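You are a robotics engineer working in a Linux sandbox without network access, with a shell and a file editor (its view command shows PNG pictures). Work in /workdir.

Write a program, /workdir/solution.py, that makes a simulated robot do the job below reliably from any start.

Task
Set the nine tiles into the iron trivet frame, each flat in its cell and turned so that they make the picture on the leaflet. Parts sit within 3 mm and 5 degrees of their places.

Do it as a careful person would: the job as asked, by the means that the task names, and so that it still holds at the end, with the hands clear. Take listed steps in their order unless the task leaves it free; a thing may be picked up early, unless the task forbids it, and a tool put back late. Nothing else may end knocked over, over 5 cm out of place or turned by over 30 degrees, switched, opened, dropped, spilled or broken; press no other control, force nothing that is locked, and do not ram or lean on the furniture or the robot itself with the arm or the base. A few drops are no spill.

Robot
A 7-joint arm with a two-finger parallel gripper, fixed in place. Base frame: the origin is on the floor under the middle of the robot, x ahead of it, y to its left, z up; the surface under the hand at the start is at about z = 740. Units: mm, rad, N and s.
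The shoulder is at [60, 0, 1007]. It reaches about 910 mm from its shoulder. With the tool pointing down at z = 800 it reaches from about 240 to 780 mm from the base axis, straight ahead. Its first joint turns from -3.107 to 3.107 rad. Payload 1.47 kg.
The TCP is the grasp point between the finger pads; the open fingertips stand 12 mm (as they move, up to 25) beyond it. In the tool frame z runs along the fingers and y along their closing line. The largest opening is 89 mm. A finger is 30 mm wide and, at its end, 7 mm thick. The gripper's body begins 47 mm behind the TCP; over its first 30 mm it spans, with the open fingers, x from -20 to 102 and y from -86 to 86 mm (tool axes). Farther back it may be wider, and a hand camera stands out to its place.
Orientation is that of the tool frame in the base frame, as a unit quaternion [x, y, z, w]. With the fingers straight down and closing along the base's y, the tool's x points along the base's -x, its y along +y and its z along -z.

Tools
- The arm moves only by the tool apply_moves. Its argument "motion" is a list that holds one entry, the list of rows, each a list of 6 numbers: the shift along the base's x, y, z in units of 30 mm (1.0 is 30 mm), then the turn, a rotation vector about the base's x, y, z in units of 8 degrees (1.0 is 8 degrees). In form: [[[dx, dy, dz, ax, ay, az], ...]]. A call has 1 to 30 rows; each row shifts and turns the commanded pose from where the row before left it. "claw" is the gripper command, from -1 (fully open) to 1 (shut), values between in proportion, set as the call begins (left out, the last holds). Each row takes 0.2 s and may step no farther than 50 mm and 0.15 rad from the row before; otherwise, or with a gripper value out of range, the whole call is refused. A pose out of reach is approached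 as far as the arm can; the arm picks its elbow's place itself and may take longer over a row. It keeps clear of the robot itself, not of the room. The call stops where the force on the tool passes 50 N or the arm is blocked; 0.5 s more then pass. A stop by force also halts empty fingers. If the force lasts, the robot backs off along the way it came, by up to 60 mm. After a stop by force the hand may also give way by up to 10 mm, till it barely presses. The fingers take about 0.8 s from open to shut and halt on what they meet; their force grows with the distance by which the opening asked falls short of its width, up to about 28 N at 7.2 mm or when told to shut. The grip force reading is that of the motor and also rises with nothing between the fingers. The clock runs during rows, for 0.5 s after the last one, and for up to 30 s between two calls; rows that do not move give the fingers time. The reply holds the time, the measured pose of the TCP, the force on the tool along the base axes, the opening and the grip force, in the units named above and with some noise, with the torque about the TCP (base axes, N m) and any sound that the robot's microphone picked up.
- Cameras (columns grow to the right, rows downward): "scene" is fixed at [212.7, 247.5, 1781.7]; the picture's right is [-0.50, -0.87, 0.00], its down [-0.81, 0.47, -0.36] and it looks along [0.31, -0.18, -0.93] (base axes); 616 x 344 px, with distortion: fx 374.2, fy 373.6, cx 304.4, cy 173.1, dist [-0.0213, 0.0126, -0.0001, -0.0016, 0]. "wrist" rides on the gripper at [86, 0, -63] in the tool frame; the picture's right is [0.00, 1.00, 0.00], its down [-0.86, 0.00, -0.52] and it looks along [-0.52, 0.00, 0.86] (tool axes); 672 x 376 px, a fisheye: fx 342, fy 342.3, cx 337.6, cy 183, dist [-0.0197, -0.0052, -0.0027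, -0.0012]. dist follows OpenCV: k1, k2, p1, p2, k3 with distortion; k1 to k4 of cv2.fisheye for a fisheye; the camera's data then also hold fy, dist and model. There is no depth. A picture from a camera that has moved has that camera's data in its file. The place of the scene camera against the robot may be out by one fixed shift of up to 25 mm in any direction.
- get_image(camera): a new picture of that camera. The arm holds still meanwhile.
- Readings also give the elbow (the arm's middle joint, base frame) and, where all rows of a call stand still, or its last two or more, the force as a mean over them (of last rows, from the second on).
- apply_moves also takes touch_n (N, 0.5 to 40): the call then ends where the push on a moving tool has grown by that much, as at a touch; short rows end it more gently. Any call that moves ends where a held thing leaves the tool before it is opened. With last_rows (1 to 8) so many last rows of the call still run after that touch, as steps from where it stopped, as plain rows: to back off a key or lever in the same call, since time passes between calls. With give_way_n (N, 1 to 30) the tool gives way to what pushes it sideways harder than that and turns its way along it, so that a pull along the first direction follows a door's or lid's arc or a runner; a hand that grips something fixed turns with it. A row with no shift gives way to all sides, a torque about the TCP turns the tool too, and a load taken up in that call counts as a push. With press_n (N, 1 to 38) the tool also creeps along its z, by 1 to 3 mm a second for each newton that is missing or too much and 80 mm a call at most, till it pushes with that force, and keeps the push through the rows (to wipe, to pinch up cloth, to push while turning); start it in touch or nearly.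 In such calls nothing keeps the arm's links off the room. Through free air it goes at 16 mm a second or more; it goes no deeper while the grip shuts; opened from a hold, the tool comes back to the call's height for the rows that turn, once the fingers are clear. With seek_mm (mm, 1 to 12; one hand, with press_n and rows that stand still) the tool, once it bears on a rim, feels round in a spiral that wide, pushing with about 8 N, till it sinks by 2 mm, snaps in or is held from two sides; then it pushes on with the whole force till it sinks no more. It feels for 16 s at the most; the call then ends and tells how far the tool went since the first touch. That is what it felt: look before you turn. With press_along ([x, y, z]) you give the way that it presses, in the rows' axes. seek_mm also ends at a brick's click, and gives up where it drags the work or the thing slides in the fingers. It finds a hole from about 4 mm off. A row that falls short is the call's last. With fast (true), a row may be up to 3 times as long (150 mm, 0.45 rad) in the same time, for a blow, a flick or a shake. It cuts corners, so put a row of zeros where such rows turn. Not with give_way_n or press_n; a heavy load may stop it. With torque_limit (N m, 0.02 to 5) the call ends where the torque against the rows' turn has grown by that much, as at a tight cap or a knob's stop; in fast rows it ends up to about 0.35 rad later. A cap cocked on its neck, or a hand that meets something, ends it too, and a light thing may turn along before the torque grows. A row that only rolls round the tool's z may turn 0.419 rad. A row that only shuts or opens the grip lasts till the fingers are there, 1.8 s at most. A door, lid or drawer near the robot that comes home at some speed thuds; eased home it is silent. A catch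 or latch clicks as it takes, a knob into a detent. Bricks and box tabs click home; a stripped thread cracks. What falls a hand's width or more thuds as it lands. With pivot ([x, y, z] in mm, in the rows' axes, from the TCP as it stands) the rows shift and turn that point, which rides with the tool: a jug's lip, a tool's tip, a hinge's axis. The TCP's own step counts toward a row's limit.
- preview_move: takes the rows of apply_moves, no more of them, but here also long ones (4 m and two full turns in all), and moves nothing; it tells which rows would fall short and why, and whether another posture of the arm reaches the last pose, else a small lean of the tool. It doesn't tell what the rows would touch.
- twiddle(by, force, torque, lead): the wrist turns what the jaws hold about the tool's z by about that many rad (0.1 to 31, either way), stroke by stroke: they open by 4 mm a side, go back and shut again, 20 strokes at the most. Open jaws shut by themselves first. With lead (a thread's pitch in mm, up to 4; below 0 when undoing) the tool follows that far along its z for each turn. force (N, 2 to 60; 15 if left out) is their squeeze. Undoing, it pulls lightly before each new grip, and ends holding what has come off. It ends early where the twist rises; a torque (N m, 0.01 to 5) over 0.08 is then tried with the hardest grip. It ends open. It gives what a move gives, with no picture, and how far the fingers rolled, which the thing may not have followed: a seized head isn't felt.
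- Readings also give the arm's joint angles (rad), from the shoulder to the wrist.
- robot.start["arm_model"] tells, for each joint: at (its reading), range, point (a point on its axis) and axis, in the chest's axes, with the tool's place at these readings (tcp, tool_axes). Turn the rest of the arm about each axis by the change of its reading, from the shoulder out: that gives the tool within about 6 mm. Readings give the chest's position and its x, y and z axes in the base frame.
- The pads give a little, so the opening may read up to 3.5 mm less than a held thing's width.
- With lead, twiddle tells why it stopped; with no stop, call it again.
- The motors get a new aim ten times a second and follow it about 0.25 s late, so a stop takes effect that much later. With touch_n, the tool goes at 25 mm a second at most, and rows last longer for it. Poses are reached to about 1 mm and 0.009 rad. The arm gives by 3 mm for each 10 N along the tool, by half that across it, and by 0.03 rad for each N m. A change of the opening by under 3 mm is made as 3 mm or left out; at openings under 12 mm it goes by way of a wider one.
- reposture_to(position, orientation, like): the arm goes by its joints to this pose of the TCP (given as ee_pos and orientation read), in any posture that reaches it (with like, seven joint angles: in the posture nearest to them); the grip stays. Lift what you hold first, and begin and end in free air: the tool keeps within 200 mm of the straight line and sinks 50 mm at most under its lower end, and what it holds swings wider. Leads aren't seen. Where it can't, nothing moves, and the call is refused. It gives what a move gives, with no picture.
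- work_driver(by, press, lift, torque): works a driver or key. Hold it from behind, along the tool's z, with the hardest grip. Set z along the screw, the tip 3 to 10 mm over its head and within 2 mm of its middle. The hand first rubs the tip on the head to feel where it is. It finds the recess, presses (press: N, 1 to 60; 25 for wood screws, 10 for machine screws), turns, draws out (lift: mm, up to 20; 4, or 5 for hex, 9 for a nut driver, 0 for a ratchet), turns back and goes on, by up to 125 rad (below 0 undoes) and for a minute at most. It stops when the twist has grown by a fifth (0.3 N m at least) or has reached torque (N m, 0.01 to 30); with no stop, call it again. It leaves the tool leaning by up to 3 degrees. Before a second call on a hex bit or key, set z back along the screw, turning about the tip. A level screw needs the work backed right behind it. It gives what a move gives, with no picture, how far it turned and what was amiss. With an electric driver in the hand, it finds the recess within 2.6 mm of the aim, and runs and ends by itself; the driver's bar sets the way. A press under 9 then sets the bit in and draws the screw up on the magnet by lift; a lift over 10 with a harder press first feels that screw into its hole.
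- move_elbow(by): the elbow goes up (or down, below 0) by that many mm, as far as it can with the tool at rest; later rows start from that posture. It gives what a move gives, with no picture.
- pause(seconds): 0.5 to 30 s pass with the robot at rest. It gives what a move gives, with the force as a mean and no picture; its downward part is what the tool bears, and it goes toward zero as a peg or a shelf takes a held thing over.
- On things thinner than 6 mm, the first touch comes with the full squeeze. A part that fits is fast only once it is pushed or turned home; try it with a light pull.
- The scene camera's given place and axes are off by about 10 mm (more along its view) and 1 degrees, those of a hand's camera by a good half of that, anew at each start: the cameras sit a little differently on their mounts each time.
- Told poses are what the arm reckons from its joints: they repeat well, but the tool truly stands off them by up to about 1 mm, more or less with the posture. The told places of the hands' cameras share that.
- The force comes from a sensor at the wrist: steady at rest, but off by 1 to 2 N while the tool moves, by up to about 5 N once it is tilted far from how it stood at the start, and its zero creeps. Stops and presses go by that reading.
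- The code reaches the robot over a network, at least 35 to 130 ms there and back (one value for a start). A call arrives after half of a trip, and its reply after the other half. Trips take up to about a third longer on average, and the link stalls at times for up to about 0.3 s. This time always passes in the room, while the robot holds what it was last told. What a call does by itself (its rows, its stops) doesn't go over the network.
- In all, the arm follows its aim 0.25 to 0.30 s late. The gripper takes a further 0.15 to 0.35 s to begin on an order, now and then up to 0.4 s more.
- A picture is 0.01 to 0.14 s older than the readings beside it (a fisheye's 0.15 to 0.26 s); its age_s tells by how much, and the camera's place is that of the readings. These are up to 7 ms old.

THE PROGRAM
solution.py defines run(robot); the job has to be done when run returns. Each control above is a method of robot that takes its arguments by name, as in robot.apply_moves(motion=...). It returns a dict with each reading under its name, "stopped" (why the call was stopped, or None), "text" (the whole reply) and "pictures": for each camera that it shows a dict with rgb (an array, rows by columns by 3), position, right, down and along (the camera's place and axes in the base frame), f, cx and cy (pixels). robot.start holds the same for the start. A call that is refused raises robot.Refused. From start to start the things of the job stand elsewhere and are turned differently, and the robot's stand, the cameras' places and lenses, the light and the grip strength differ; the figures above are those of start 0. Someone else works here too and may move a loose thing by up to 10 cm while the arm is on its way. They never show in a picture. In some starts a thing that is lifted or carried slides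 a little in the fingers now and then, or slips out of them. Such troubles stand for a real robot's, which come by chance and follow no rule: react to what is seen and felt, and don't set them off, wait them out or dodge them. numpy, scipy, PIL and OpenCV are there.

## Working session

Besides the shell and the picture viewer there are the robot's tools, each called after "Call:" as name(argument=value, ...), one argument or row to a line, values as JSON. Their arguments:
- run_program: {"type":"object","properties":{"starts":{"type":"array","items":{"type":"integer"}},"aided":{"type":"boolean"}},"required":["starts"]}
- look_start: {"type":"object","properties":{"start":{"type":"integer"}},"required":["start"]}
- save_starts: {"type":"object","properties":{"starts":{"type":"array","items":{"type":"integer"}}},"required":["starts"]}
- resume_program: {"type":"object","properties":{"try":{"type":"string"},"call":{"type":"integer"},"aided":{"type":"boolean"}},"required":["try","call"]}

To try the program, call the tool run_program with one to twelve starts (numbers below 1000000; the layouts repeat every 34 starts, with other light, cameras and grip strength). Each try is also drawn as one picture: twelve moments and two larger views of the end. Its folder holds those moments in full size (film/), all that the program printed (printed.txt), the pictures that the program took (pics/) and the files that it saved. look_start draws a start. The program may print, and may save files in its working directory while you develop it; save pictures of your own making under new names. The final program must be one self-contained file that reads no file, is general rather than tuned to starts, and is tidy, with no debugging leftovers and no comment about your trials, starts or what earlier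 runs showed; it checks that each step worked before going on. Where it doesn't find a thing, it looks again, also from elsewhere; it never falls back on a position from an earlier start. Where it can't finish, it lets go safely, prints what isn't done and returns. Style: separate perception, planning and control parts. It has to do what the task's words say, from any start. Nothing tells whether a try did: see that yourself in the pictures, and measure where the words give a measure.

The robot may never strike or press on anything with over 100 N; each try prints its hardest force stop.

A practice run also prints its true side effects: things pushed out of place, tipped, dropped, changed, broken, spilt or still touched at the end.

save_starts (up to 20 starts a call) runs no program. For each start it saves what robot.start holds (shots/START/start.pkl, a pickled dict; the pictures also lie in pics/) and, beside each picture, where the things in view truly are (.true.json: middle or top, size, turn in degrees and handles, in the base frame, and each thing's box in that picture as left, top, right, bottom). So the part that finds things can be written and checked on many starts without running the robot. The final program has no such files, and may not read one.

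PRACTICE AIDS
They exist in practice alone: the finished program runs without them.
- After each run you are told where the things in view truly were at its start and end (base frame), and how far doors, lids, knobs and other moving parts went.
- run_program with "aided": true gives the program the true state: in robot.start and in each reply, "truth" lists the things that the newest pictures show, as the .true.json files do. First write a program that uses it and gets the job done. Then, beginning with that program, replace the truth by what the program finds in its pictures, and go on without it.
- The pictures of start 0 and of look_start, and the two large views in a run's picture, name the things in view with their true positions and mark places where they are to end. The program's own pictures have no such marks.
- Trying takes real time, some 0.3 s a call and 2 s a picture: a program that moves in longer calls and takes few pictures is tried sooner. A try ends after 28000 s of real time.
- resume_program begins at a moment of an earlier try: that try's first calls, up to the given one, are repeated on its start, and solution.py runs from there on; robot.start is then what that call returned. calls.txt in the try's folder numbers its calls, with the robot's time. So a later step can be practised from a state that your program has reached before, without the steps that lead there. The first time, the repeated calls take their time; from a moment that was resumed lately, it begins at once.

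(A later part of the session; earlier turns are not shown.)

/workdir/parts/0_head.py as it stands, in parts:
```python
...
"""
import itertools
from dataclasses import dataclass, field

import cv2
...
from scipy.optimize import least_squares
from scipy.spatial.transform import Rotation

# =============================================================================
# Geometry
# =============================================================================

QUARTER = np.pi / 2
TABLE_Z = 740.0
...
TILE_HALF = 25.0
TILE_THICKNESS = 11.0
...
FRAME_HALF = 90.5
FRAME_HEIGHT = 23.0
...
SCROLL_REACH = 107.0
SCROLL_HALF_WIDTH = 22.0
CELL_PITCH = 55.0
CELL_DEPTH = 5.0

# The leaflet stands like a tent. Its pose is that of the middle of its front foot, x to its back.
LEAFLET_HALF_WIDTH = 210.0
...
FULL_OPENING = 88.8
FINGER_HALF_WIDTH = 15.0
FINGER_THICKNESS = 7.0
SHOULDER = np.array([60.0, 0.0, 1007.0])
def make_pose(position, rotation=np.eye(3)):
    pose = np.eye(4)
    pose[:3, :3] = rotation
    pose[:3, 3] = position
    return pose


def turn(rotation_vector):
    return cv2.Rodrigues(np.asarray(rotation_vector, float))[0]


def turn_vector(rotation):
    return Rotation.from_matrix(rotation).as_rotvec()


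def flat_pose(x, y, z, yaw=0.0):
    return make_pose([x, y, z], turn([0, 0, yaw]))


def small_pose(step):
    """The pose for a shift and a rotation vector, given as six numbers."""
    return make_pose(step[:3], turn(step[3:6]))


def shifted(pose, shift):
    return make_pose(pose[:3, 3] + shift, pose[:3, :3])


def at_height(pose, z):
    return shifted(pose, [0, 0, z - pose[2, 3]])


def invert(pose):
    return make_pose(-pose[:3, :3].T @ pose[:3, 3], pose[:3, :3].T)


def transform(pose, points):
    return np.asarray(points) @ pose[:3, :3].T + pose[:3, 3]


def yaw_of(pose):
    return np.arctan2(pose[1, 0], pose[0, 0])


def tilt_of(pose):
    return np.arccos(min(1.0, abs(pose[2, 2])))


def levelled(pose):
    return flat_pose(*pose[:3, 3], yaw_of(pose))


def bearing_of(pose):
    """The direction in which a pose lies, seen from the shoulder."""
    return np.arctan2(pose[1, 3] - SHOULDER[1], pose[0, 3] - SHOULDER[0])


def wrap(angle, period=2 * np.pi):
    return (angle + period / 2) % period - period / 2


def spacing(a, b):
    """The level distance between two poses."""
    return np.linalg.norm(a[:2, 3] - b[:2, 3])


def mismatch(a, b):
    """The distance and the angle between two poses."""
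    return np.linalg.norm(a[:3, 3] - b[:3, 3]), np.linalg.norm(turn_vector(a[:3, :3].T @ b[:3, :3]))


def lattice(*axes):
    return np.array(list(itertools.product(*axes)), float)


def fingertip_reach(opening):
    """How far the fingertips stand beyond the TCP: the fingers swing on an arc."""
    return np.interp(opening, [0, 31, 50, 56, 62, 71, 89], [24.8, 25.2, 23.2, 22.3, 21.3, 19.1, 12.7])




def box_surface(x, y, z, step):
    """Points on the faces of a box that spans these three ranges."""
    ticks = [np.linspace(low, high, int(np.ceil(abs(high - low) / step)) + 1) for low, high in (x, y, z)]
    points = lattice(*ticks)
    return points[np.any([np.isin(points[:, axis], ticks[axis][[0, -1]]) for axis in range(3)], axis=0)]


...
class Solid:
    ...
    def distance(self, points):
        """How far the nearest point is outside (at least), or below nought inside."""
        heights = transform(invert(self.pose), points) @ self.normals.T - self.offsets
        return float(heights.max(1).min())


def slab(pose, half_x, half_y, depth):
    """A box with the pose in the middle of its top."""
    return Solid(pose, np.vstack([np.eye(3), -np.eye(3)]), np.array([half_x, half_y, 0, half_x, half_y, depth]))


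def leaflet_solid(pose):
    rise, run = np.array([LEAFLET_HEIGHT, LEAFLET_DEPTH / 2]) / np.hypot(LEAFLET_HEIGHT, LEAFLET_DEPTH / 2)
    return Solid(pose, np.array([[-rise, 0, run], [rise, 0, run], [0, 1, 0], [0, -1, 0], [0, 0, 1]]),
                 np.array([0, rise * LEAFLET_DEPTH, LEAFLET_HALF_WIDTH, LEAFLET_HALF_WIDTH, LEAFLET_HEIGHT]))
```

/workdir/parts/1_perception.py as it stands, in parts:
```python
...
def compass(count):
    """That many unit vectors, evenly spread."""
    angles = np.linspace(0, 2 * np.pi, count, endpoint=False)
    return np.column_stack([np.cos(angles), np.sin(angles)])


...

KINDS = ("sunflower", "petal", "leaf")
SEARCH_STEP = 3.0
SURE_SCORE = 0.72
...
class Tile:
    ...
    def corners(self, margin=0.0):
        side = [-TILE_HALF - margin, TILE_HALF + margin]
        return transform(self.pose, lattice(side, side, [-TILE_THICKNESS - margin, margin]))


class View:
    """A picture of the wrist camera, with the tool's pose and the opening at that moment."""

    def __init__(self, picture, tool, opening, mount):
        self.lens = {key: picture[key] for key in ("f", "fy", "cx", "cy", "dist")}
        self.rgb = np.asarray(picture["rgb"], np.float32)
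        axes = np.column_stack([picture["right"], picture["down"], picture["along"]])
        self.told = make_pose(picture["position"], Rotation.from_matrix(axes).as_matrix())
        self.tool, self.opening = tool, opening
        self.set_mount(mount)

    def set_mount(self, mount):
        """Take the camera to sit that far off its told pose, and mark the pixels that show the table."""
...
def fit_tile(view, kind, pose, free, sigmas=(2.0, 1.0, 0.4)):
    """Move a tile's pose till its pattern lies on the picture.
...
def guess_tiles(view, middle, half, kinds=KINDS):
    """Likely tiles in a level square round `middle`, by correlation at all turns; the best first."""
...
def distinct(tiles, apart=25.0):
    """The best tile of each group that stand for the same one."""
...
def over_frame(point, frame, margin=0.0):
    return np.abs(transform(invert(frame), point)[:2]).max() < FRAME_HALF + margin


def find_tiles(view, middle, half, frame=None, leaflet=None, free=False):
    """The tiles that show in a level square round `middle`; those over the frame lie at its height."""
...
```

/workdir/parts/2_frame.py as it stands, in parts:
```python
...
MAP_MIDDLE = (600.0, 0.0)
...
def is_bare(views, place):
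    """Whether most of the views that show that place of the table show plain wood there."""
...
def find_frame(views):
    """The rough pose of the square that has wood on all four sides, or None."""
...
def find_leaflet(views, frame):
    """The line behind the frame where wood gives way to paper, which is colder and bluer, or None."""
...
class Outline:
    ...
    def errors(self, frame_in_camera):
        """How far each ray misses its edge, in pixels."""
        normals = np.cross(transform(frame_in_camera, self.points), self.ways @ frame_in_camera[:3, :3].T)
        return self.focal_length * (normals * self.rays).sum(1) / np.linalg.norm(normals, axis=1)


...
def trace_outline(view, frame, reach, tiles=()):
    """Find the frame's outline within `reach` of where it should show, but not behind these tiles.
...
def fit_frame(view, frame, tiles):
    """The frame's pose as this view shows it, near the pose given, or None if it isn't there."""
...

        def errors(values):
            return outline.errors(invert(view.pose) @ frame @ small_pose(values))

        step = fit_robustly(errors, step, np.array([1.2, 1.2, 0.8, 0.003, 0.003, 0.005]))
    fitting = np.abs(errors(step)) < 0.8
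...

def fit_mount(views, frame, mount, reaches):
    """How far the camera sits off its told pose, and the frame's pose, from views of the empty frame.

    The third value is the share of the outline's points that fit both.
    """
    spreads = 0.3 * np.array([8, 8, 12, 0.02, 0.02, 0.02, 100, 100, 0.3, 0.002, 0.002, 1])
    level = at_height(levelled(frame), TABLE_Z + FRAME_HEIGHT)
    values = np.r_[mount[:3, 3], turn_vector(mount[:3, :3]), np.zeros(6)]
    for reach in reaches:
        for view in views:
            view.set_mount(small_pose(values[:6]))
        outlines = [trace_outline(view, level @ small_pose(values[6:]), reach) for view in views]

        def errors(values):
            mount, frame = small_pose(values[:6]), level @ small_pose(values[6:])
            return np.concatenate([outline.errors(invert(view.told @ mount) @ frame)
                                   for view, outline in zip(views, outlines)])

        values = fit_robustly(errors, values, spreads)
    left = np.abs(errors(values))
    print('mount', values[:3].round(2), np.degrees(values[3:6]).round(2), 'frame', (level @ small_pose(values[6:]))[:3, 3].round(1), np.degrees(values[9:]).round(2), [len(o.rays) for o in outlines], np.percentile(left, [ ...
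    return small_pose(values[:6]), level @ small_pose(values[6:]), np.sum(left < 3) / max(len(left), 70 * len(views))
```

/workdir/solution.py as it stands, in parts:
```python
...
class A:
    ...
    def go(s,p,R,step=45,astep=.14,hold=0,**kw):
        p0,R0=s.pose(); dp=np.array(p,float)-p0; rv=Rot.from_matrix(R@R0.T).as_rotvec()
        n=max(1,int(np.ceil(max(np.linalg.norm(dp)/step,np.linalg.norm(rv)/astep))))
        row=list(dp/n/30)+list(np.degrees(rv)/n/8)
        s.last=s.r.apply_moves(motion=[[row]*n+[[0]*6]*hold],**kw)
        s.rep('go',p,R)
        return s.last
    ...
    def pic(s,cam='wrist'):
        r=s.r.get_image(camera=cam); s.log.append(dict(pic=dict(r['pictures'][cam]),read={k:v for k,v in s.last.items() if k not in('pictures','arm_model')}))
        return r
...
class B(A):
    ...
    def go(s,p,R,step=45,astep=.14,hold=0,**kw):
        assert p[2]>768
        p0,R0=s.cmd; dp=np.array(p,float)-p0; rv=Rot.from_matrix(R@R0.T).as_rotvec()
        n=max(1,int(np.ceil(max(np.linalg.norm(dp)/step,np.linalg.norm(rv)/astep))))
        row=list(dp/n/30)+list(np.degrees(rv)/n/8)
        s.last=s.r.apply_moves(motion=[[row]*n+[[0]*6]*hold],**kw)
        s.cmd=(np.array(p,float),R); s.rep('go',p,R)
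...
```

```bash
cd /workdir && python - <<'EOF'
p='parts/0_head.py';s=open(p).read()
s=s.replace('''def box_surface(''','''def seat_pose(frame, cell):
    """How a tile lies in a cell to make the leaflet's picture: the blue borders run round the outside."""
    yaw = np.arctan2(cell[1], cell[0]) - (QUARTER / 2 if kind_for(cell) == "leaf" else 0)
    return frame @ flat_pose(*CELL_PITCH * np.array(cell), TILE_THICKNESS - CELL_DEPTH, yaw)


def kind_for(cell):
    return KINDS[abs(cell[0]) + abs(cell[1])]


def box_surface(''')
s=s.replace('''# The leaflet stands''','''CELLS = list(itertools.product((-1, 0, 1), repeat=2))

# The kinds of tile in the order of the leaflet's steps: middle, sides, corners.
KINDS = ("sunflower", "petal", "leaf")

# The leaflet stands''').replace('CELL_DEPTH = 5.0\n\nCELLS','CELL_DEPTH = 5.0\nCELLS')
s=s.replace('import itertools\n','import itertools\nfrom collections import Counter\n')
s=s.replace('from scipy.spatial.transform import Rotation\n','''from scipy.spatial.transform import Rotation
import pickle, time, traceback #DEBUG
LOG = globals().get('LOG') or open('log.txt', 'w', buffering=1) #DEBUG
np.set_printoptions(precision=2, suppress=True, linewidth=170) #DEBUG
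def brief(pose): return '%s %.1f %.1f' % (pose[:3, 3].round(1), np.degrees(yaw_of(pose)), np.degrees(tilt_of(pose))) #DEBUG
''')
open(p,'w').write(s)
p='parts/1_perception.py';s=open(p).read()
s=s.replace('KINDS = ("sunflower", "petal", "leaf")\n','')
s=s.replace('''        return transform(self.pose, lattice(side, side, [-TILE_THICKNESS - margin, margin]))
''','''        return transform(self.pose, lattice(side, side, [-TILE_THICKNESS - margin, margin]))

    def pose_like(self, other):
        """Its pose; for the sunflower, which looks the same after a quarter turn, the one nearest to `other`."""
        quarters = round(wrap(yaw_of(other) - yaw_of(self.pose)) / QUARTER) if self.kind == "sunflower" else 0
        return self.pose @ flat_pose(0, 0, 0, quarters * QUARTER)

    def lies_like(self, kind, pose, distance, angle):
        off, turned = mismatch(self.pose_like(pose), pose)
        return self.kind == kind and off < distance and turned < angle


def seated_tiles(frame, cells):
    return [Tile(kind_for(cell), seat_pose(frame, cell)) for cell in cells]
''')
s+='''

def steadied(tile):
    """The tile without the slight tilt that is only the fit's noise."""
    on_table = abs(tile.pose[2, 3] - TABLE_Z - TILE_THICKNESS) < 4.5 and tilt_of(tile.pose) < 0.12
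    if on_table:
        return Tile(tile.kind, at_height(levelled(tile.pose), TABLE_Z + TILE_THICKNESS), tile.score)
    return Tile(tile.kind, levelled(tile.pose), tile.score) if tilt_of(tile.pose) < 0.03 else tile


def find_held_tile(view, kind, expected):
    """The tile between the fingers, which may have slid from where it is expected, or None."""
    tile = fit_tile(view, kind, expected, True, (3.0, 2.0, 1.0, 0.4))
    if tile.score < 0.9:
        guesses = guess_tiles(view, expected[:3, 3], 60, [kind])[:3]
        tile = max([tile] + [fit_tile(view, kind, guess.pose_like(expected), True, (3.0, 2.0, 1.0, 0.4))
                             for guess in guesses], key=lambda candidate: candidate.score)
    print('  held %.2f' % tile.score, brief(invert(expected) @ tile.pose), 'tilt', np.degrees(turn_vector((invert(expected) @ tile.pose)[:3, :3])), file=LOG) #DEBUG
    return steadied(tile) if tile.score > SURE_SCORE and tile.lies_like(kind, expected, 30, 0.9) else None


def is_seated(tile, seat):
    """Whether all corners of a tile's face are where they are when it lies flat in its cell."""
    square = lattice([-TILE_HALF, TILE_HALF], [-TILE_HALF, TILE_HALF], [0])
    off = transform(invert(seat) @ tile.pose_like(seat), square) - square
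    return np.abs(off[:, :2]).max() < 2.0 and off[:, 2].max() < 2.0
'''
open(p,'w').write(s)
p='parts/2_frame.py';s=open(p).read()
s=s.replace('def fit_mount(views, frame, mount, reaches):','def fit_mount(views, frame, filled_cells, mount, reaches):')
s=s.replace('from views of the empty frame','from views of the frame')
s=s.replace('''        outlines = [trace_outline(view, level @ small_pose(values[6:]), reach) for view in views]
''','''        frame = level @ small_pose(values[6:])
        outlines = [trace_outline(view, frame, reach, seated_tiles(frame, filled_cells)) for view in views]
''').replace('''        def errors(values):
            mount, frame = small_pose(values[:6]), level @ small_pose(values[6:])
            return np.concatenate([outline.errors(invert(view.told @ mount) @ frame)
''','''        def errors(trial):
            return np.concatenate([outline.errors(invert(view.told @ small_pose(trial)) @ level @ small_pose(trial[6:]))
''').replace('70 * len(views)','50 * len(views)')
open(p,'w').write(s)
EOF
cat > parts/3_planning.py <<'EOF'


# =============================================================================
# Planning
# =============================================================================

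OPEN_WIDTH = 66.0
GRIP_DEPTH = 4.5
LEANING_GRIP_DEPTH = 8.0
LEANS = np.radians([0, 15, 25, 35, 45, 55])
CARRY_Z = TABLE_Z + 56.0
SURVEY_Z = TABLE_Z + 390.0


@dataclass
class Scene:
    """What is known of the table: the loose tiles, the filled cells and the last views from above."""
    frame: np.ndarray
    leaflet: np.ndarray
    views: list
    loose: list = field(default_factory=list)
    filled: set = field(default_factory=set)

    def empty_cells(self, kind=None):
        return [cell for cell in CELLS if cell not in self.filled and kind in (None, kind_for(cell))]

    def note(self, tiles):
        """Take in fresh sightings; they replace what was known at their places."""
        tiles = [tile for tile in tiles if not any(tile.lies_like(seated.kind, seated.pose, 12, 0.3)
                                                   for seated in seated_tiles(self.frame, self.filled))]
        self.loose = tiles + [old for old in self.loose if all(spacing(old.pose, new.pose) > 25 for new in tiles)]

    def low_solids(self, but=None):
        scrolls = shifted(self.frame, [0, 0, -5])
        tiles = [tile for tile in self.loose + seated_tiles(self.frame, self.filled) if tile is not but]
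        return [slab(self.frame, FRAME_HALF, FRAME_HALF, FRAME_HEIGHT),
                slab(scrolls, SCROLL_REACH, SCROLL_HALF_WIDTH, FRAME_HEIGHT),
                slab(scrolls, SCROLL_HALF_WIDTH, SCROLL_REACH, FRAME_HEIGHT),
                *(slab(tile.pose, TILE_HALF, TILE_HALF, TILE_THICKNESS) for tile in tiles)]


# ---- The arm's reach and the hand's room --------------------------------------

DOWN = np.diag([1.0, -1.0, -1.0])
JOINT_POINTS = SHOULDER + [[0, 0, 0], [0, 0, 0], [0, 0, 293], [52.5, 0, 293],
                           [-25, 0, 635.5], [-25, 0, 635.5], [-101, 0, 732.5]]
JOINT_AXES = np.eye(3)[[2, 1, 2, 1, 2, 1, 2]]
JOINT_RANGES = np.array([[-1.8, 1.8], [-1.0, 1.9], [-1, 1], [0.58, 3.05], [-1.5, 1.5], [-1.0, 2.6], [-2.85, 2.85]])
TOOL_AT_ZERO = make_pose(SHOULDER + [-101, 0, 882.3], np.diag([-1.0, -1.0, 1.0]))
LINK_RADIUS = 60.0
HAND_BODY = np.vstack([box_surface((-15, 15), (-52, 52), (-47, -15), 15),
                       box_surface((-20, 102), (-86, 86), (-77, -47), 15),
                       box_surface((-45, 105), (-70, 70), (-140, -77), 25),
                       box_surface((-50, 50), (-50, 50), (-300, -140), 25)])


def tool_rotation(yaw, lean=0.0):
    """Fingers down, the camera's side toward `yaw`; a lean tips the fingers toward that side."""
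    return turn([0, 0, yaw]) @ DOWN @ turn([0, lean, 0])


def arm_chain(joints):
    """The tool's pose, and a point on each joint and its axis."""
    pose, points, axes = np.eye(4), [], []
    for angle, point, axis in zip(joints, JOINT_POINTS, JOINT_AXES):
        points.append(transform(pose, point))
        axes.append(pose[:3, :3] @ axis)
        rotation = turn(angle * axis)
        pose = pose @ make_pose(point - rotation @ point, rotation)
    return pose @ TOOL_AT_ZERO, np.array(points), np.array(axes)


def solve_arm(tool):
    """The joint angles that reach a pose with the elbow upright and well within their ranges, or None."""
    joints = np.array([bearing_of(tool), 0.6, 0, 1.4, 0, 1.0, wrap(bearing_of(tool) - yaw_of(tool))])
    for _ in range(25):
        pose, points, axes = arm_chain(joints)
        error = np.r_[tool[:3, 3] - pose[:3, 3], 200 * turn_vector(tool[:3, :3] @ pose[:3, :3].T)]
        if np.linalg.norm(error) < 0.3:
            return joints if np.all((JOINT_RANGES[:, 0] < joints) & (joints < JOINT_RANGES[:, 1])) else None
        jacobian = np.hstack([np.cross(axes, pose[:3, 3] - points), 200 * axes]).T * [1, 1, 0, 1, 1, 1, 1]
        step = jacobian.T @ np.linalg.solve(jacobian @ jacobian.T + 9 * np.eye(6), error)
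        joints = joints + step * min(1.0, 0.5 / np.abs(step).max())
        joints[3] = max(joints[3], 0.5)
    return None


def finger_points(opening):
    tip = fingertip_reach(opening)
    finger = box_surface((-FINGER_HALF_WIDTH, FINGER_HALF_WIDTH), (opening / 2, opening / 2 + FINGER_THICKNESS),
                         (tip - 21, tip), 3.5)
    return np.vstack([finger, finger * [1, -1, 1]])


def lowest_fingertip(tool, opening):
    return transform(tool, finger_points(opening))[:, 2].min()


def room_to_leaflet(scene, tool, opening):
    """How far hand and forearm stay from the leaflet; minus infinity if the pose is out of reach."""
    joints = solve_arm(tool)
    if joints is None:
        return -np.inf, None
    leaflet, points = leaflet_solid(scene.leaflet), arm_chain(joints)[1]
    hand = transform(tool, np.vstack([finger_points(opening), HAND_BODY]))
    return min(leaflet.distance(hand), leaflet.distance(np.linspace(points[3], points[5], 12)) - LINK_RADIUS), joints


def room_below(scene, tool, opening, but=None):
    """How far the hand stays from the frame and the tiles."""
    hand = transform(tool, np.vstack([finger_points(opening), HAND_BODY]))
    return min(solid.distance(hand) for solid in scene.low_solids(but))


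def strain(scene, tool, opening=OPEN_WIDTH):
    """How awkward a pose is: nought with room all round, infinite if it can't be taken."""
    room, joints = room_to_leaflet(scene, tool, opening)
    if room < 2:
        return np.inf
    return ((max(0, 35 - room) / 11) ** 2 + 3 * max(0, 0.8 - joints[3]) + max(0, abs(joints[4]) - 0.7)
            + 2 * max(0, abs(joints[6]) - 2.2))


# ---- Grips and transfers ------------------------------------------------------

@dataclass
class Transfer:
    """Take a tile with this grip (the tool's pose in the tile's axes) to a cell, or else aside."""
    cost: float
    tile: Tile
    grip: np.ndarray
    cell: tuple = None
    quarters: int = 0


def grip_pose(quarters, lean):
    """Fingertips on two opposite edges of a tile, and no deeper than the rim of its cell allows."""
    rotation, tip = tool_rotation(quarters * QUARTER, lean), fingertip_reach(2 * TILE_HALF)
    place = -rotation @ [-FINGER_HALF_WIDTH * np.sin(2 * lean), 0, tip]
    drop = (rotation @ [-FINGER_HALF_WIDTH, 0, tip])[2]
    return make_pose([*place[:2], -drop - (LEANING_GRIP_DEPTH if lean else GRIP_DEPTH)], rotation)


def carried(tile_pose, grip):
    """The tool's pose that holds a tile well above that place."""
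    return shifted(tile_pose @ grip, [0, 0, max(CARRY_Z - tile_pose[2, 3], 25)])


def grip_cost(scene, tile, grip):
    tool = tile.pose @ grip
    below = min(room_below(scene, tool, OPEN_WIDTH, tile), room_below(scene, tool, 2 * TILE_HALF, tile))
    if below < -3 or lowest_fingertip(tool, 2 * TILE_HALF) < TABLE_Z:
        return np.inf
    cost = (max(0, 6 - below) / 3) ** 2 + strain(scene, tool)
    return cost + strain(scene, carried(tile.pose, grip)) if cost < np.inf else cost


def seating_cost(scene, seat, grip):
    """A finger that comes down on a neighbour makes the tile fall the last few mm, which costs more."""
    tool = seat @ grip
    cost = strain(scene, tool, 2 * TILE_HALF) + 2 * (room_below(scene, tool, 2 * TILE_HALF) < -1)
    return cost + strain(scene, carried(seat, grip), 2 * TILE_HALF) if cost < np.inf else cost


def transfers(scene, tile, lean):
    """The ways to take a tile at that lean straight to a cell, and to take it just to lay it aside."""
    strays = [other for other in scene.loose if other is not tile and over_frame(other.pose[:3, 3], scene.frame, 30)]
    cells = [cell for cell in scene.empty_cells(tile.kind)
             if all(spacing(seat_pose(scene.frame, cell), stray.pose) > 75 for stray in strays)]
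    for grip in (grip_pose(quarters, lean) for quarters in range(4)):
        cost = grip_cost(scene, tile, grip) + 4 * lean
        if cost == np.inf:
            continue
        yield Transfer(cost + 8 + (20 if is_handy(scene, tile) else 0), tile, grip)
        for cell, quarters in itertools.product(cells, range(4 if tile.kind == "sunflower" else 1)):
            seat = seat_pose(scene.frame, cell) @ flat_pose(0, 0, 0, quarters * QUARTER)
            way = spacing(tile.pose, seat) / 300 + abs(wrap(yaw_of(seat) - yaw_of(tile.pose))) / 6
            yield Transfer(cost + way + seating_cost(scene, seat, grip) + (30 if lean else 0),
                           tile, grip, cell, quarters)


def is_handy(scene, tile):
    """Whether a tile can be taken upright from at least three sides, so that moving it gains little."""
    return sum(grip_cost(scene, tile, grip_pose(quarters, 0)) < 1 for quarters in range(4)) >= 3


def plan_transfer(scene):
    """The best next transfer: tiles astray on the frame come first, then the leaflet's order. Or None."""
    kind = next(kind for kind in KINDS if scene.empty_cells(kind))
    strays = [tile for tile in scene.loose if over_frame(tile.pose[:3, 3], scene.frame, 20)]
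    for tiles in (strays, [tile for tile in scene.loose if tile.kind == kind]):
        best = Transfer(np.inf, None, None)
        for lean, tile in itertools.product(LEANS, tiles):
            if best.cost > 8 + 4 * lean or not lean:
                best = min([best, *transfers(scene, tile, lean)], key=lambda transfer: transfer.cost)
        if best.cost < np.inf:
            return best
    return None


def plan_lay_down(scene, grip, near):
    """A bare place on the table near a pose, where a held tile can be taken again from any side. Or None."""
    lean = tilt_of(grip)
    places = [(SHOULDER[:2] + radius * np.array([np.cos(bearing), np.sin(bearing)]), bearing)
              for radius in np.arange(380, 681, 30) for bearing in np.radians(np.arange(-48, 49, 3))]
    wanted = SHOULDER[:2] + (near[:2, 3] - SHOULDER[:2]) * (1 + lean)
    for place, bearing in sorted(places, key=lambda entry: np.linalg.norm(entry[0] - wanted)):
        pose = flat_pose(*place, TABLE_Z + TILE_THICKNESS, bearing - yaw_of(grip))
        middle = pose[None, :3, 3]
        if (min(solid.distance(middle) for solid in scene.low_solids()) > 60
                and leaflet_solid(scene.leaflet).distance(middle) > 110
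                and strain(scene, pose @ grip) < 1 and is_bare(scene.views, place)):
            return pose
    return None


def plan_nudge(scene, tile, seat):
    """The tool's pose that sets both fingertips on a tile's face, or None."""
    reach = fingertip_reach(NUDGE_WIDTH)
    poses = [make_pose(tile.pose[:3, 3] + [0, 0, reach], tool_rotation(yaw_of(seat) + quarters * QUARTER))
             for quarters in range(4)]
    best = min(poses, key=lambda pose: strain(scene, pose) + abs(wrap(yaw_of(pose) - bearing_of(pose))) / 10)
    return best if strain(scene, best) < np.inf else None


NUDGE_WIDTH = 20.0


# ---- Viewpoints and paths -----------------------------------------------------

def survey_poses(attempt):
    """Poses high above everything that show the whole table; each attempt looks from other places."""
    radius, offset = [(450, 0), (540, 14), (400, -14)][attempt % 3]
    poses = []
    for bearing, leans in ((-32, (30, 50)), (0, (50, 30)), (32, (30, 50))):
        bearing = np.radians(bearing + offset)
        place = SHOULDER[:2] + radius * np.array([np.cos(bearing), np.sin(bearing)])
        poses += [make_pose([*place, SURVEY_Z], tool_rotation(bearing, np.radians(lean))) for lean in leans]
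    return poses


def drawn_back(pose, distance):
    """The pose moved that far toward the robot, but not too near to it."""
    return shifted(pose, [-np.clip(pose[0, 3] - 340, 0, distance), 0, 0])


def viewpoint(scene, wanted):
    """The wanted pose, drawn back as far as it takes to have room, or None."""
    poses = (drawn_back(wanted, distance) for distance in (0, 20, 40, 70, 100, 150))
    return next((pose for pose in poses if strain(scene, pose, FULL_OPENING) < 2), None)


def frame_viewpoints(scene, spins_and_heights):
    """Poses over the frame's middle; each is given by the hand's turn in quarters and a height over the rim."""
    poses = [viewpoint(scene, scene.frame @ make_pose([0, 0, height], tool_rotation(quarters * QUARTER)))
             for quarters, height in spins_and_heights]
    return [pose for pose in poses if pose is not None]


def blend(start, goal, step, angle_step=0.12):
    """Poses in a straight line to the goal; the hand turns the way that its last joint allows."""
    def numbers(pose):
        swing = turn_vector(tool_rotation(yaw_of(pose)).T @ pose[:3, :3])
        return np.r_[pose[:3, 3], bearing_of(pose) + wrap(yaw_of(pose) - bearing_of(pose)), swing]

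    first, last = numbers(start), numbers(goal)
    count = int(np.ceil(max(np.linalg.norm((last - first)[:3]) / step,
                            (abs(last[3] - first[3]) + np.linalg.norm((last - first)[4:])) / angle_step, 1)))
    return [make_pose(row[:3], tool_rotation(row[3]) @ turn(row[4:])) for row in np.linspace(first, last, count + 1)[1:]]


def plan_path(scene, start, goal, opening, step, keep_lean):
    """Poses from start to goal that stay in reach and clear of the leaflet, or None."""
    def via(pose, distance):
        pose = drawn_back(pose, distance)
        return pose if keep_lean or not distance else make_pose(pose[:3, 3], tool_rotation(yaw_of(pose)))

    enough = min([25] + [room_to_leaflet(scene, pose, opening)[0] - 1 for pose in (start, goal)])
    best, best_room = None, 0.0
    for out, back in sorted(itertools.product((0, 60, 120, 200), repeat=2), key=sum):
        corners = [start, via(start, out), via(goal, back), goal]
        path = [pose for a, b in zip(corners, corners[1:]) if a is start and b is not goal and not out
                and False or not np.allclose(a, b) for pose in blend(a, b, step)] or [goal]
        room = np.inf
        for pose in path[::-2]:
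            room = min(room, room_to_leaflet(scene, pose, opening)[0])
            if room <= best_room:
                break
        if room > best_room:
            best, best_room = path, room
        if best_room >= max(enough, 2):
            break
    return best
EOF
python - <<'EOF'
p='/workdir/parts/3_planning.py';s=open(p).read()
s=s.replace('''        path = [pose for a, b in zip(corners, corners[1:]) if a is start and b is not goal and not out
                and False or not np.allclose(a, b) for pose in blend(a, b, step)] or [goal]
''','''        path = [pose for a, b in zip(corners, corners[1:]) if not np.allclose(a, b)
                for pose in blend(a, b, step)] or [goal]
''')
s=s.replace('\n\nNUDGE_WIDTH = 20.0\n','').replace('OPEN_WIDTH = 66.0\n','OPEN_WIDTH = 66.0\nNUDGE_WIDTH = 20.0\n')
open(p,'w').write(s)
EOF
cat > parts/4_control.py <<'EOF'


# =============================================================================
# Control
# =============================================================================

ROW_MM = 30.0
ROW_RAD = np.radians(8.0)
MOST_ROWS = 30
SETTLING_ROWS = 3
TOUCH_N = 3.0


class Trouble(Exception):
    """A step did not work out; the job takes stock and goes on."""


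class Arm:
    """The robot's controls in terms of poses. `aim` is the pose that was last commanded."""

    def __init__(self, robot):
        self.robot = robot
        self.read(robot.start)
        self.aim = self.pose

    def read(self, reply):
        self.pose = make_pose(reply["ee_pos"], Rotation.from_quat(reply["orientation"]).as_matrix())
        self.opening, self.joints = reply["opening"], np.array(reply["joint angles"])
        self.stopped = reply["stopped"]
        self.last = reply #DEBUG

    def holds_tile(self):
        return abs(self.opening - 2 * TILE_HALF) < 4.5

    def picture(self):
        return self.robot.get_image(camera="wrist")["pictures"]["wrist"]

    def send(self, poses, opening=None, **options):
        """Step through these poses, as far as the arm gets before it is stopped."""
        floor = TABLE_Z - (6.0 if options else 0.0)
        if min(lowest_fingertip(pose, self.opening) for pose in poses) < min(floor, lowest_fingertip(self.aim, self.opening)):
            raise Trouble("a move would have run into the table")
        if opening is not None:
            options["claw"] = float(np.clip(1 - 2 * opening / FULL_OPENING, -1, 1))
        for first in range(0, len(poses), MOST_ROWS):
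            part = poses[first:first + MOST_ROWS]
            rows = [np.r_[(b[:3, 3] - a[:3, 3]) / ROW_MM, turn_vector(b[:3, :3] @ a[:3, :3].T) / ROW_RAD].tolist()
                    for a, b in zip([self.aim] + part, part)]
            self.read(self.robot.apply_moves(motion=[rows], **options))
            print('   move', len(rows), options, 'to', brief(part[-1]), 'err', (self.pose[:3, 3] - part[-1][:3, 3]).round(1), np.degrees(turn_vector(self.pose[:3, :3] @ part[-1][:3, :3].T)).round(1), 'q', self.joints.round(2), 'o', self.opening, 'F', self.last['ft_force'], 't', self.last['t'], self.stopped or '', file=LOG) #DEBUG
            self.track(part[-1])
            if self.stopped:
                return

    def track(self, wanted):
        """Keep the aim in step with the robot's own, which moves to where the tool is when a call ends early."""
        off, turned = mismatch(self.pose, wanted)
        if "press" in str(self.stopped) or off > 3 or turned > 0.03:
            self.stopped = self.stopped or "the arm fell short"
        if not self.stopped:
            self.aim = shifted(wanted, 0.25 * (self.pose[:3, 3] - wanted[:3, 3]))
        elif spacing(self.pose, wanted) < 2 and turned < 0.02:
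            self.aim = at_height(wanted, self.pose[2, 3])
        else:
            self.aim = self.pose

    def move(self, poses, opening=None, settle=False):
        """Go through free air; with `settle` the arm is at rest for a picture afterward."""
        self.send(poses + poses[-1:] * (SETTLING_ROWS if settle else 0), opening)
        if self.stopped:
            raise Trouble(self.stopped)

    def rise_to(self, z, settle=False):
        self.move(blend(self.aim, at_height(self.aim, z), 12), settle=settle)

    def feel_down(self, goal, before, beyond):
        """Go over the goal and down till a touch, slowly from `before` above it to `beyond` below it.

        Returns how far above the goal the tool has come to rest.
        """
        above, slow = at_height(goal, self.aim[2, 3]), shifted(goal, [0, 0, before])
        self.send(blend(self.aim, above, 5, 0.04) + blend(above, slow, 10)
                  + blend(slow, shifted(goal, [0, 0, -beyond]), 1.0), touch_n=TOUCH_N)
        return self.pose[2, 3] - goal[2, 3]

    def set_fingers(self, opening):
        self.send([self.aim] * 2, opening)

    def reposture(self, pose):
        """Go by the joints to a pose high above the table, and end with the elbow upright."""
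        self.read(self.robot.reposture_to(position=pose[:3, 3].tolist(), like=solve_arm(pose).tolist(),
                                          orientation=Rotation.from_matrix(pose[:3, :3]).as_quat().tolist()))
        print('   reposture', brief(self.pose), self.joints, self.stopped, file=LOG) #DEBUG
        self.track(pose)
EOF
cat > parts/5_job.py <<'EOF'


# =============================================================================
# The job
# =============================================================================

MOST_STEPS = 60
MOST_SURVEYS = 9
MOST_NUDGES = 3
RELEASE_WIDTH = 59.0
WIDE_LOOK = 110.0


class GiveUp(Exception):
    """The job can't be finished."""


class Job:
    def __init__(self, arm):
        self.arm = arm
        self.mount = np.eye(4)
        self.scene = None
        self.held = None
        self.frame_in_doubt = True
        self.surveys = 0
        self.nudges = Counter()
        self.shots = [] #DEBUG

    def work(self):
        for _ in range(MOST_STEPS):
            try:
                if self.frame_in_doubt:
                    self.survey()
                elif self.scene.empty_cells():
                    self.step()
                elif self.check_all():
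                    return
            except (Trouble, self.arm.robot.Refused) as trouble:
                print("Trouble:", trouble)
                print("TROUBLE", trouble, file=LOG) #DEBUG
                self.recover()
        raise GiveUp("too many steps went wrong")

    def step(self):
        """Bring one tile nearer to its place."""
        scene = self.scene
        for tile, cell in itertools.product(scene.loose, scene.empty_cells()):
            if self.nudges[cell] < MOST_NUDGES and tile.lies_like(kind_for(cell), seat_pose(scene.frame, cell), 13, 0.35):
                return self.nudge(tile, cell)
        if abs(self.arm.joints[2]) > 1.1:
            self.go_aloft(survey_poses(0)[3])
        transfer = plan_transfer(scene)
        if transfer is None:
            return self.survey()
        print('PLAN', transfer.tile.kind, brief(transfer.tile.pose), 'grip', brief(transfer.grip), transfer.cell, 'cost %.1f' % transfer.cost, file=LOG) #DEBUG
        if self.pick(transfer.tile, transfer.grip):
            self.lay_down() if transfer.cell is None else self.seat(transfer.cell, transfer.quarters)

    # ---- Getting about and looking --------------------------------------------

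    def travel(self, goal, opening=None, settle=True):
        holding = self.held is not None
        path = None if goal is None else plan_path(self.scene, self.arm.aim, goal, opening or self.arm.opening,
                                                   25 if holding else 35, holding)
        if path is None:
            raise Trouble("there is no clear way")
        self.arm.move(path, opening, settle)

    def go_aloft(self, pose):
        """Leave the table for a pose above everything on it, and set the elbow upright."""
        start = self.arm.aim
        if self.scene is None:
            self.arm.send(blend(start, at_height(start, max(start[2, 3], SURVEY_Z)), 35), FULL_OPENING)
        else:
            self.travel(pose, FULL_OPENING, settle=False)
        self.arm.reposture(pose)

    def look(self):
        picture = self.arm.picture()
        self.shots.append(dict(pic=dict(picture), read={k: v for k, v in self.arm.last.items() if k not in ('pictures', 'arm_model')}, mount=self.mount)) #DEBUG
        print('  picture', len(self.shots) - 1, file=LOG) #DEBUG
        return View(picture, self.arm.pose, self.arm.opening, self.mount)

    def look_round(self, middle, half):
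        """Take a picture and note the tiles in a square round that point."""
        tiles = find_tiles(self.look(), middle, half, self.scene.frame, self.scene.leaflet, free=True)
        print('  seen', [(tile.kind, brief(tile.pose), round(tile.score, 2)) for tile in tiles], file=LOG) #DEBUG
        tiles = [steadied(tile) for tile in tiles]
        self.scene.note(tiles)
        return [tile for tile in tiles if tile in self.scene.loose]

    def survey(self):
        """Find the frame, the leaflet and the loose tiles from high above."""
        if self.surveys == MOST_SURVEYS:
            raise GiveUp("what is needed can't be found or reached")
        poses, views = survey_poses(self.surveys), []
        self.surveys += 1
        self.go_aloft(poses[0])
        for pose in poses:
            self.arm.move(blend(self.arm.aim, pose, 40), settle=True)
            views.append(self.look())
        frame = find_frame(views)
        if frame is None:
            raise Trouble("the frame isn't in sight")
        if self.frame_in_doubt or spacing(frame, self.scene.frame) > 8:
            self.calibrate(views, frame)
        for view in views:
            view.set_mount(self.mount)
        scene = self.scene
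        leaflet = find_leaflet(views, scene.frame)
        scene.leaflet = scene.leaflet if leaflet is None else leaflet
        scene.views, scene.loose = views, []
        middle = [*MAP_MIDDLE, TABLE_Z + TILE_THICKNESS]
        scene.note(distinct([tile for view in views for tile in find_tiles(view, middle, 600, scene.frame, scene.leaflet)]))
        print('SURVEY frame', brief(scene.frame), 'leaflet', brief(scene.leaflet), [(tile.kind, brief(tile.pose), round(tile.score, 2)) for tile in scene.loose], file=LOG) #DEBUG

    def calibrate(self, views, frame):
        """Learn from the frame's outline how the camera sits on the hand and just where the frame stands."""
        self.frame_in_doubt = True
        filled = self.scene.filled if self.scene else set()
        mount, frame, _ = fit_mount(views, frame, filled, self.mount, (20, 10, 6))
        leaflet = find_leaflet(views, frame)
        if leaflet is None:
            raise Trouble("the leaflet isn't in sight")
        self.scene = Scene(frame, leaflet, views, filled=filled)
        close_views = []
        for pose in frame_viewpoints(self.scene, [(1, 120), (1, 60), (0, 100), (-1, 60), (-1, 120)]):
            self.travel(pose)
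            close_views.append(self.look())
        if len(close_views) < 3:
            raise Trouble("the frame is out of reach")
        mount, frame, share = fit_mount(close_views, frame, filled, mount, (20, 10, 5, 3))
        if share < 0.8:
            raise Trouble("the views of the frame don't agree")
        self.mount, self.scene.frame, self.frame_in_doubt = mount, frame, False

    # ---- Moving a tile --------------------------------------------------------

    def look_closely(self, tile, grip):
        """The tile as it shows from just above; None if it is gone, and then what lies near is noted."""
        near = carried(tile.pose, grip)
        for pose, half in ((near, 70), (viewpoint(self.scene, shifted(near, [0, 0, WIDE_LOOK])), 170)):
            if pose is not None:
                self.travel(pose, OPEN_WIDTH)
                for seen in self.look_round(tile.pose[:3, 3], half):
                    if seen.lies_like(tile.kind, tile.pose, 25, 0.5):
                        seen.pose = seen.pose_like(tile.pose)
                        return seen
        self.scene.loose = [other for other in self.scene.loose if other is not tile]
        return None

    def pick(self, tile, grip):
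        """Take a tile by its edges and lift it. False if it doesn't lie as planned."""
        arm = self.arm
        tile = self.look_closely(tile, grip)
        if tile is None or grip_cost(self.scene, tile, grip) == np.inf:
            return False
        tool, above = tile.pose @ grip, carried(tile.pose, grip)
        if mismatch(arm.aim, above)[0] > 6 or mismatch(arm.aim, above)[1] > 0.1:
            self.travel(above, settle=False)
        if abs(tile.pose[2, 3] - TABLE_Z - TILE_THICKNESS) < 0.01:
            on_table = shifted(tool, [0, 0, TABLE_Z - lowest_fingertip(tool, OPEN_WIDTH)])
            height = arm.feel_down(on_table, 4, 4)
            print('  table at %.1f' % height, file=LOG) #DEBUG
            if abs(height) > 3.5:
                raise Trouble("the fingers didn't meet the table where they should")
            arm.move(blend(arm.aim, shifted(tool, [0, 0, height]), 5))
        elif arm.feel_down(tool, 6, 0) > 3:
            raise Trouble("the fingers met something on the way to a tile")
        arm.set_fingers(0)
        self.scene.loose.remove(tile)
        if not arm.holds_tile():
            raise Trouble("the fingers missed the tile")
        self.held = Tile(tile.kind, invert(grip))
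        arm.rise_to(above[2, 3])
        self.check_hold()
        return True

    def check_hold(self):
        if not self.arm.holds_tile():
            raise Trouble("the tile has slipped out")

    def look_at_held(self):
        """Measure how the tile lies in the hand; returns the view from the present pose."""
        start = self.arm.aim
        aside = drawn_back(start, 60) @ make_pose([0, 0, 0], turn([0, 0, np.copysign(0.6, -self.arm.joints[6])]))
        for pose in (None, aside):
            if pose is not None:
                self.travel(pose)
            self.check_hold()
            view = self.look()
            tile = find_held_tile(view, self.held.kind, self.arm.pose @ self.held.pose)
            if tile is not None:
                self.held = Tile(tile.kind, invert(self.arm.pose) @ tile.pose)
                if pose is None:
                    return view
                self.travel(start)
                return self.look()
        raise Trouble("the tile in the hand can't be made out")

    def seat(self, cell, quarters):
        """Carry the held tile over its cell, line it up by sight, lower it and let go."""
        arm, scene = self.arm, self.scene
        turned = flat_pose(0, 0, 0, quarters * QUARTER)
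        seat = levelled(seat_pose(scene.frame, cell)) @ turned
        for _ in range(4):
            self.travel(carried(seat, invert(self.held.pose)))
            view = self.look_at_held()
            in_sight = [Tile(self.held.kind, arm.pose @ self.held.pose)] + seated_tiles(scene.frame, scene.filled)
            frame = fit_frame(view, scene.frame, in_sight)
            if frame is None:
                self.frame_in_doubt = True
                raise Trouble("the frame isn't where it was")
            seat = levelled(seat_pose(frame, cell)) @ turned
            goal = seat @ invert(self.held.pose)
            if spacing(goal, arm.pose) > 6 or mismatch(goal, arm.pose)[1] > 0.07:
                continue
            height = arm.feel_down(goal, 8, 2)
            print('  down at %.1f' % height, file=LOG) #DEBUG
            if height < 8 or not arm.holds_tile():
                self.let_go()
                return self.check_cell(cell)
            arm.rise_to(carried(seat, invert(self.held.pose))[2, 3])
        raise Trouble("the tile can't be lined up with its cell")

    def lay_down(self):
        """Set the held tile on a bare part of the table."""
        kind, grip = self.held.kind, invert(self.held.pose)
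        place = plan_lay_down(self.scene, grip, self.arm.pose)
        if place is None:
            raise Trouble("there is no bare place for the tile")
        self.travel(carried(place, grip), settle=False)
        self.arm.feel_down(place @ grip, 12, 4)
        self.check_hold()
        self.let_go()
        self.scene.note([Tile(kind, place)])

    def let_go(self):
        self.arm.set_fingers(RELEASE_WIDTH)
        self.held = None
        self.arm.rise_to(self.arm.aim[2, 3] + 45, settle=True)

    def nudge(self, tile, cell):
        """Slide a tile that rests on the walls of its cell home, under the fingertips."""
        arm, seat = self.arm, levelled(seat_pose(self.scene.frame, cell))
        self.nudges[cell] += 1
        start = plan_nudge(self.scene, tile, seat)
        print('NUDGE', cell, brief(invert(seat) @ tile.pose), file=LOG) #DEBUG
        self.travel(start if start is None else shifted(start, [0, 0, 35]), NUDGE_WIDTH, settle=False)
        arm.feel_down(start, 8, 6)
        start = arm.aim
        home = at_height(seat @ invert(levelled(tile.pose_like(seat))) @ start, start[2, 3])
        circle = [shifted(home, [*(1.5 * way), 0]) for way in compass(8)]
        arm.send(blend(start, home, 1.5, 0.03) + circle + [home] * 2, press_n=5.0)
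        arm.aim = arm.pose
        arm.move(blend(arm.aim, shifted(arm.aim, [0, 0, 15]), 8))
        arm.move(blend(arm.aim, shifted(arm.aim, [0, 0, 25]), 12), OPEN_WIDTH, settle=True)
        self.scene.loose.remove(tile)
        self.check_cell(cell)

    # ---- Checking and recovering ----------------------------------------------

    def check_cells(self, cells):
        """Look at these cells from the present pose; returns those in which no tile could be made out."""
        scene, view = self.scene, self.look()
        frame = fit_frame(view, scene.frame, seated_tiles(scene.frame, scene.filled | set(cells)))
        if frame is None:
            return list(cells)
        unseen = []
        for cell in cells:
            seat = seat_pose(frame, cell)
            tile = fit_tile(view, kind_for(cell), seat, True, (3.0, 2.0, 1.0, 0.4))
            print('  CHECK', cell, '%.2f' % tile.score, brief(invert(seat) @ tile.pose), is_seated(tile, seat), file=LOG) #DEBUG
            if tile.score < SURE_SCORE:
                unseen.append(cell)
            elif is_seated(tile, seat):
                scene.filled.add(cell)
                scene.loose = [other for other in scene.loose if spacing(other.pose, seat) > 20]
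            else:
                scene.filled.discard(cell)
                scene.note([Tile(tile.kind, scene.frame @ invert(frame) @ tile.pose, tile.score)])
        return unseen

    def check_cell(self, cell):
        """See whether a tile that was just let go lies in its cell, and if not, where it is."""
        if self.check_cells([cell]):
            self.travel(viewpoint(self.scene, shifted(self.arm.aim, [0, 0, 60])), FULL_OPENING)
            if self.check_cells([cell]):
                self.look_round(seat_pose(self.scene.frame, cell)[:3, 3], 170)

    def check_all(self):
        """Look over the finished picture; each tile has to be seen to lie right."""
        doubtful = set(CELLS)
        for pose in frame_viewpoints(self.scene, [(1, 105), (-1, 105), (0, 105), (1, 70), (-1, 70)]):
            self.travel(pose, FULL_OPENING)
            unseen = self.check_cells(sorted(doubtful))
            doubtful = set(unseen) | (doubtful - self.scene.filled)
            if not doubtful:
                return True
        self.scene.filled -= doubtful
        return False

    def recover(self):
        """Come clear of the table, lay down what is still held and see where things lie now."""
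        arm = self.arm
        if self.scene is None:
            return
        try:
            if self.held is not None and arm.holds_tile():
                arm.rise_to(max(arm.aim[2, 3], carried(arm.aim @ self.held.pose, invert(self.held.pose))[2, 3] - 25))
                return self.lay_down()
            self.held = None
            arm.set_fingers(OPEN_WIDTH)
            below = [*arm.pose[:2, 3], TABLE_Z + TILE_THICKNESS]
            arm.rise_to(max(arm.aim[2, 3], CARRY_Z + 20))
            if not self.frame_in_doubt:
                self.travel(viewpoint(self.scene, at_height(arm.aim, CARRY_Z + WIDE_LOOK)), OPEN_WIDTH)
                self.look_round(below, 170)
        except (Trouble, arm.robot.Refused) as trouble:
            print("Trouble:", trouble)
            print("TROUBLE in recover", trouble, file=LOG) #DEBUG
            self.put_down_here()

    def put_down_here(self):
        """Lower what is held till it rests on whatever lies below, and let go."""
        if self.held is not None and self.arm.holds_tile():
            tile = self.arm.aim @ self.held.pose
            self.arm.feel_down(shifted(self.arm.aim, [0, 0, TABLE_Z + TILE_THICKNESS - tile[2, 3]]), 30, 0)
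            self.let_go()
        self.held = None

    def finish(self):
        """Take the hand clear of the work and tell what is left to do."""
        try:
            self.put_down_here()
            if self.scene is not None:
                self.travel(survey_poses(0)[3], FULL_OPENING, settle=False)
        except (Trouble, self.arm.robot.Refused) as trouble:
            print("The hand could not go all the way back:", trouble)
        empty = self.scene.empty_cells() if self.scene else CELLS
        if empty:
            print("Not done:", ", ".join(f"{kind_for(cell)} tile in cell {cell}" for cell in empty))
        else:
            print("All nine tiles lie in their cells.")


def run(robot):
    job = Job(Arm(robot))
    try:
        job.work()
    except GiveUp as reason:
        print("Giving up:", reason)
    except Exception: traceback.print_exc(file=LOG); print('CRASH', traceback.format_exc()[-600:]) #DEBUG
    job.finish()
    pickle.dump(job.shots, open('log.pkl', 'wb')) #DEBUG
EOF
cat > dev/build.py <<'EOF'
import glob,sys
src=''.join(open(f).read() for f in sorted(glob.glob('/workdir/parts/[0-9]_*.py')))
if len(sys.argv)>1 and sys.argv[1]=='final':
    src=''.join(l for l in src.splitlines(True) if not l.rstrip().endswith('#DEBUG'))
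elif len(sys.argv)>1:
    src+='\n\n'+open(sys.argv[1]).read()
compile(src,'s','exec')
open('/workdir/solution.py','w').write(src);print(len(src.splitlines()),'lines')
EOF
cp solution.py dev/explore7.py; python dev/build.py
```

```text
1431 lines
```

Call:
run_program(
  starts=[0],
)

```text
start 0: the program ran to its end; ended at 311 s after 147 calls; force stops 0; side effects: none; picture: runs/008_start0/film.png
truly, at the start (base frame, mm): sunflower tile middle [711.0, 350.0, 745.0], turned 1.0 degrees; petal tile middle [372.0, -362.0, 745.0], turned -162.0 degrees; petal tile middle [393.0, 111.0, 745.0], turned -125.0 degrees; petal tile middle [571.0, -461.0, 745.0], turned -89.0 degrees; petal tile middle [542.0, 303.0, 745.0], turned -133.0 degrees; leaf tile middle [564.0, 160.0, 745.0], turned 106.0 degrees; leaf tile middle [529.0, -188.0, 745.0], turned 54.0 degrees; leaf tile middle [501.0, -356.0, 745.0], turned -67.0 degrees; leaf tile middle [642.0, -390.0, 745.0], turned -85.0 degrees; iron trivet frame middle [555.0, 0.0, 751.0], turned -90.0 degrees; leaflet middle [813.0, -125.0, 873.0], turned -90.0 degrees
truly, at the end (base frame, mm): sunflower tile middle [555.0, 0.0, 763.0], turned 0.0 degrees; petal tile middle [556.0, -56.0, 763.0], turned 180.0 degrees; petal tile middle [610.0, -1.0, 763.0], turned -90.0 degrees; petal tile middle [501.0, 0.0, 763.0], turned 90.0 degrees; petal tile middle [555.0, 55.0, 763.0], turned 0.0 degrees; leaf tile middle [500.0, 55.0, 763.0], turned 1.0 degrees; leaf tile middle [499.0, -55.0, 763.0], turned 90.0 degrees; leaf tile middle [610.0, -55.0, 763.0], turned 180.0 degrees; leaf tile middle [611.0, 55.0, 763.0], turned -90.0 degrees; iron trivet frame middle [555.0, 0.0, 751.0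], turned -90.0 degrees; leaflet middle [813.0, -125.0, 873.0], turned -90.0 degrees
All nine tiles lie in their cells.
```

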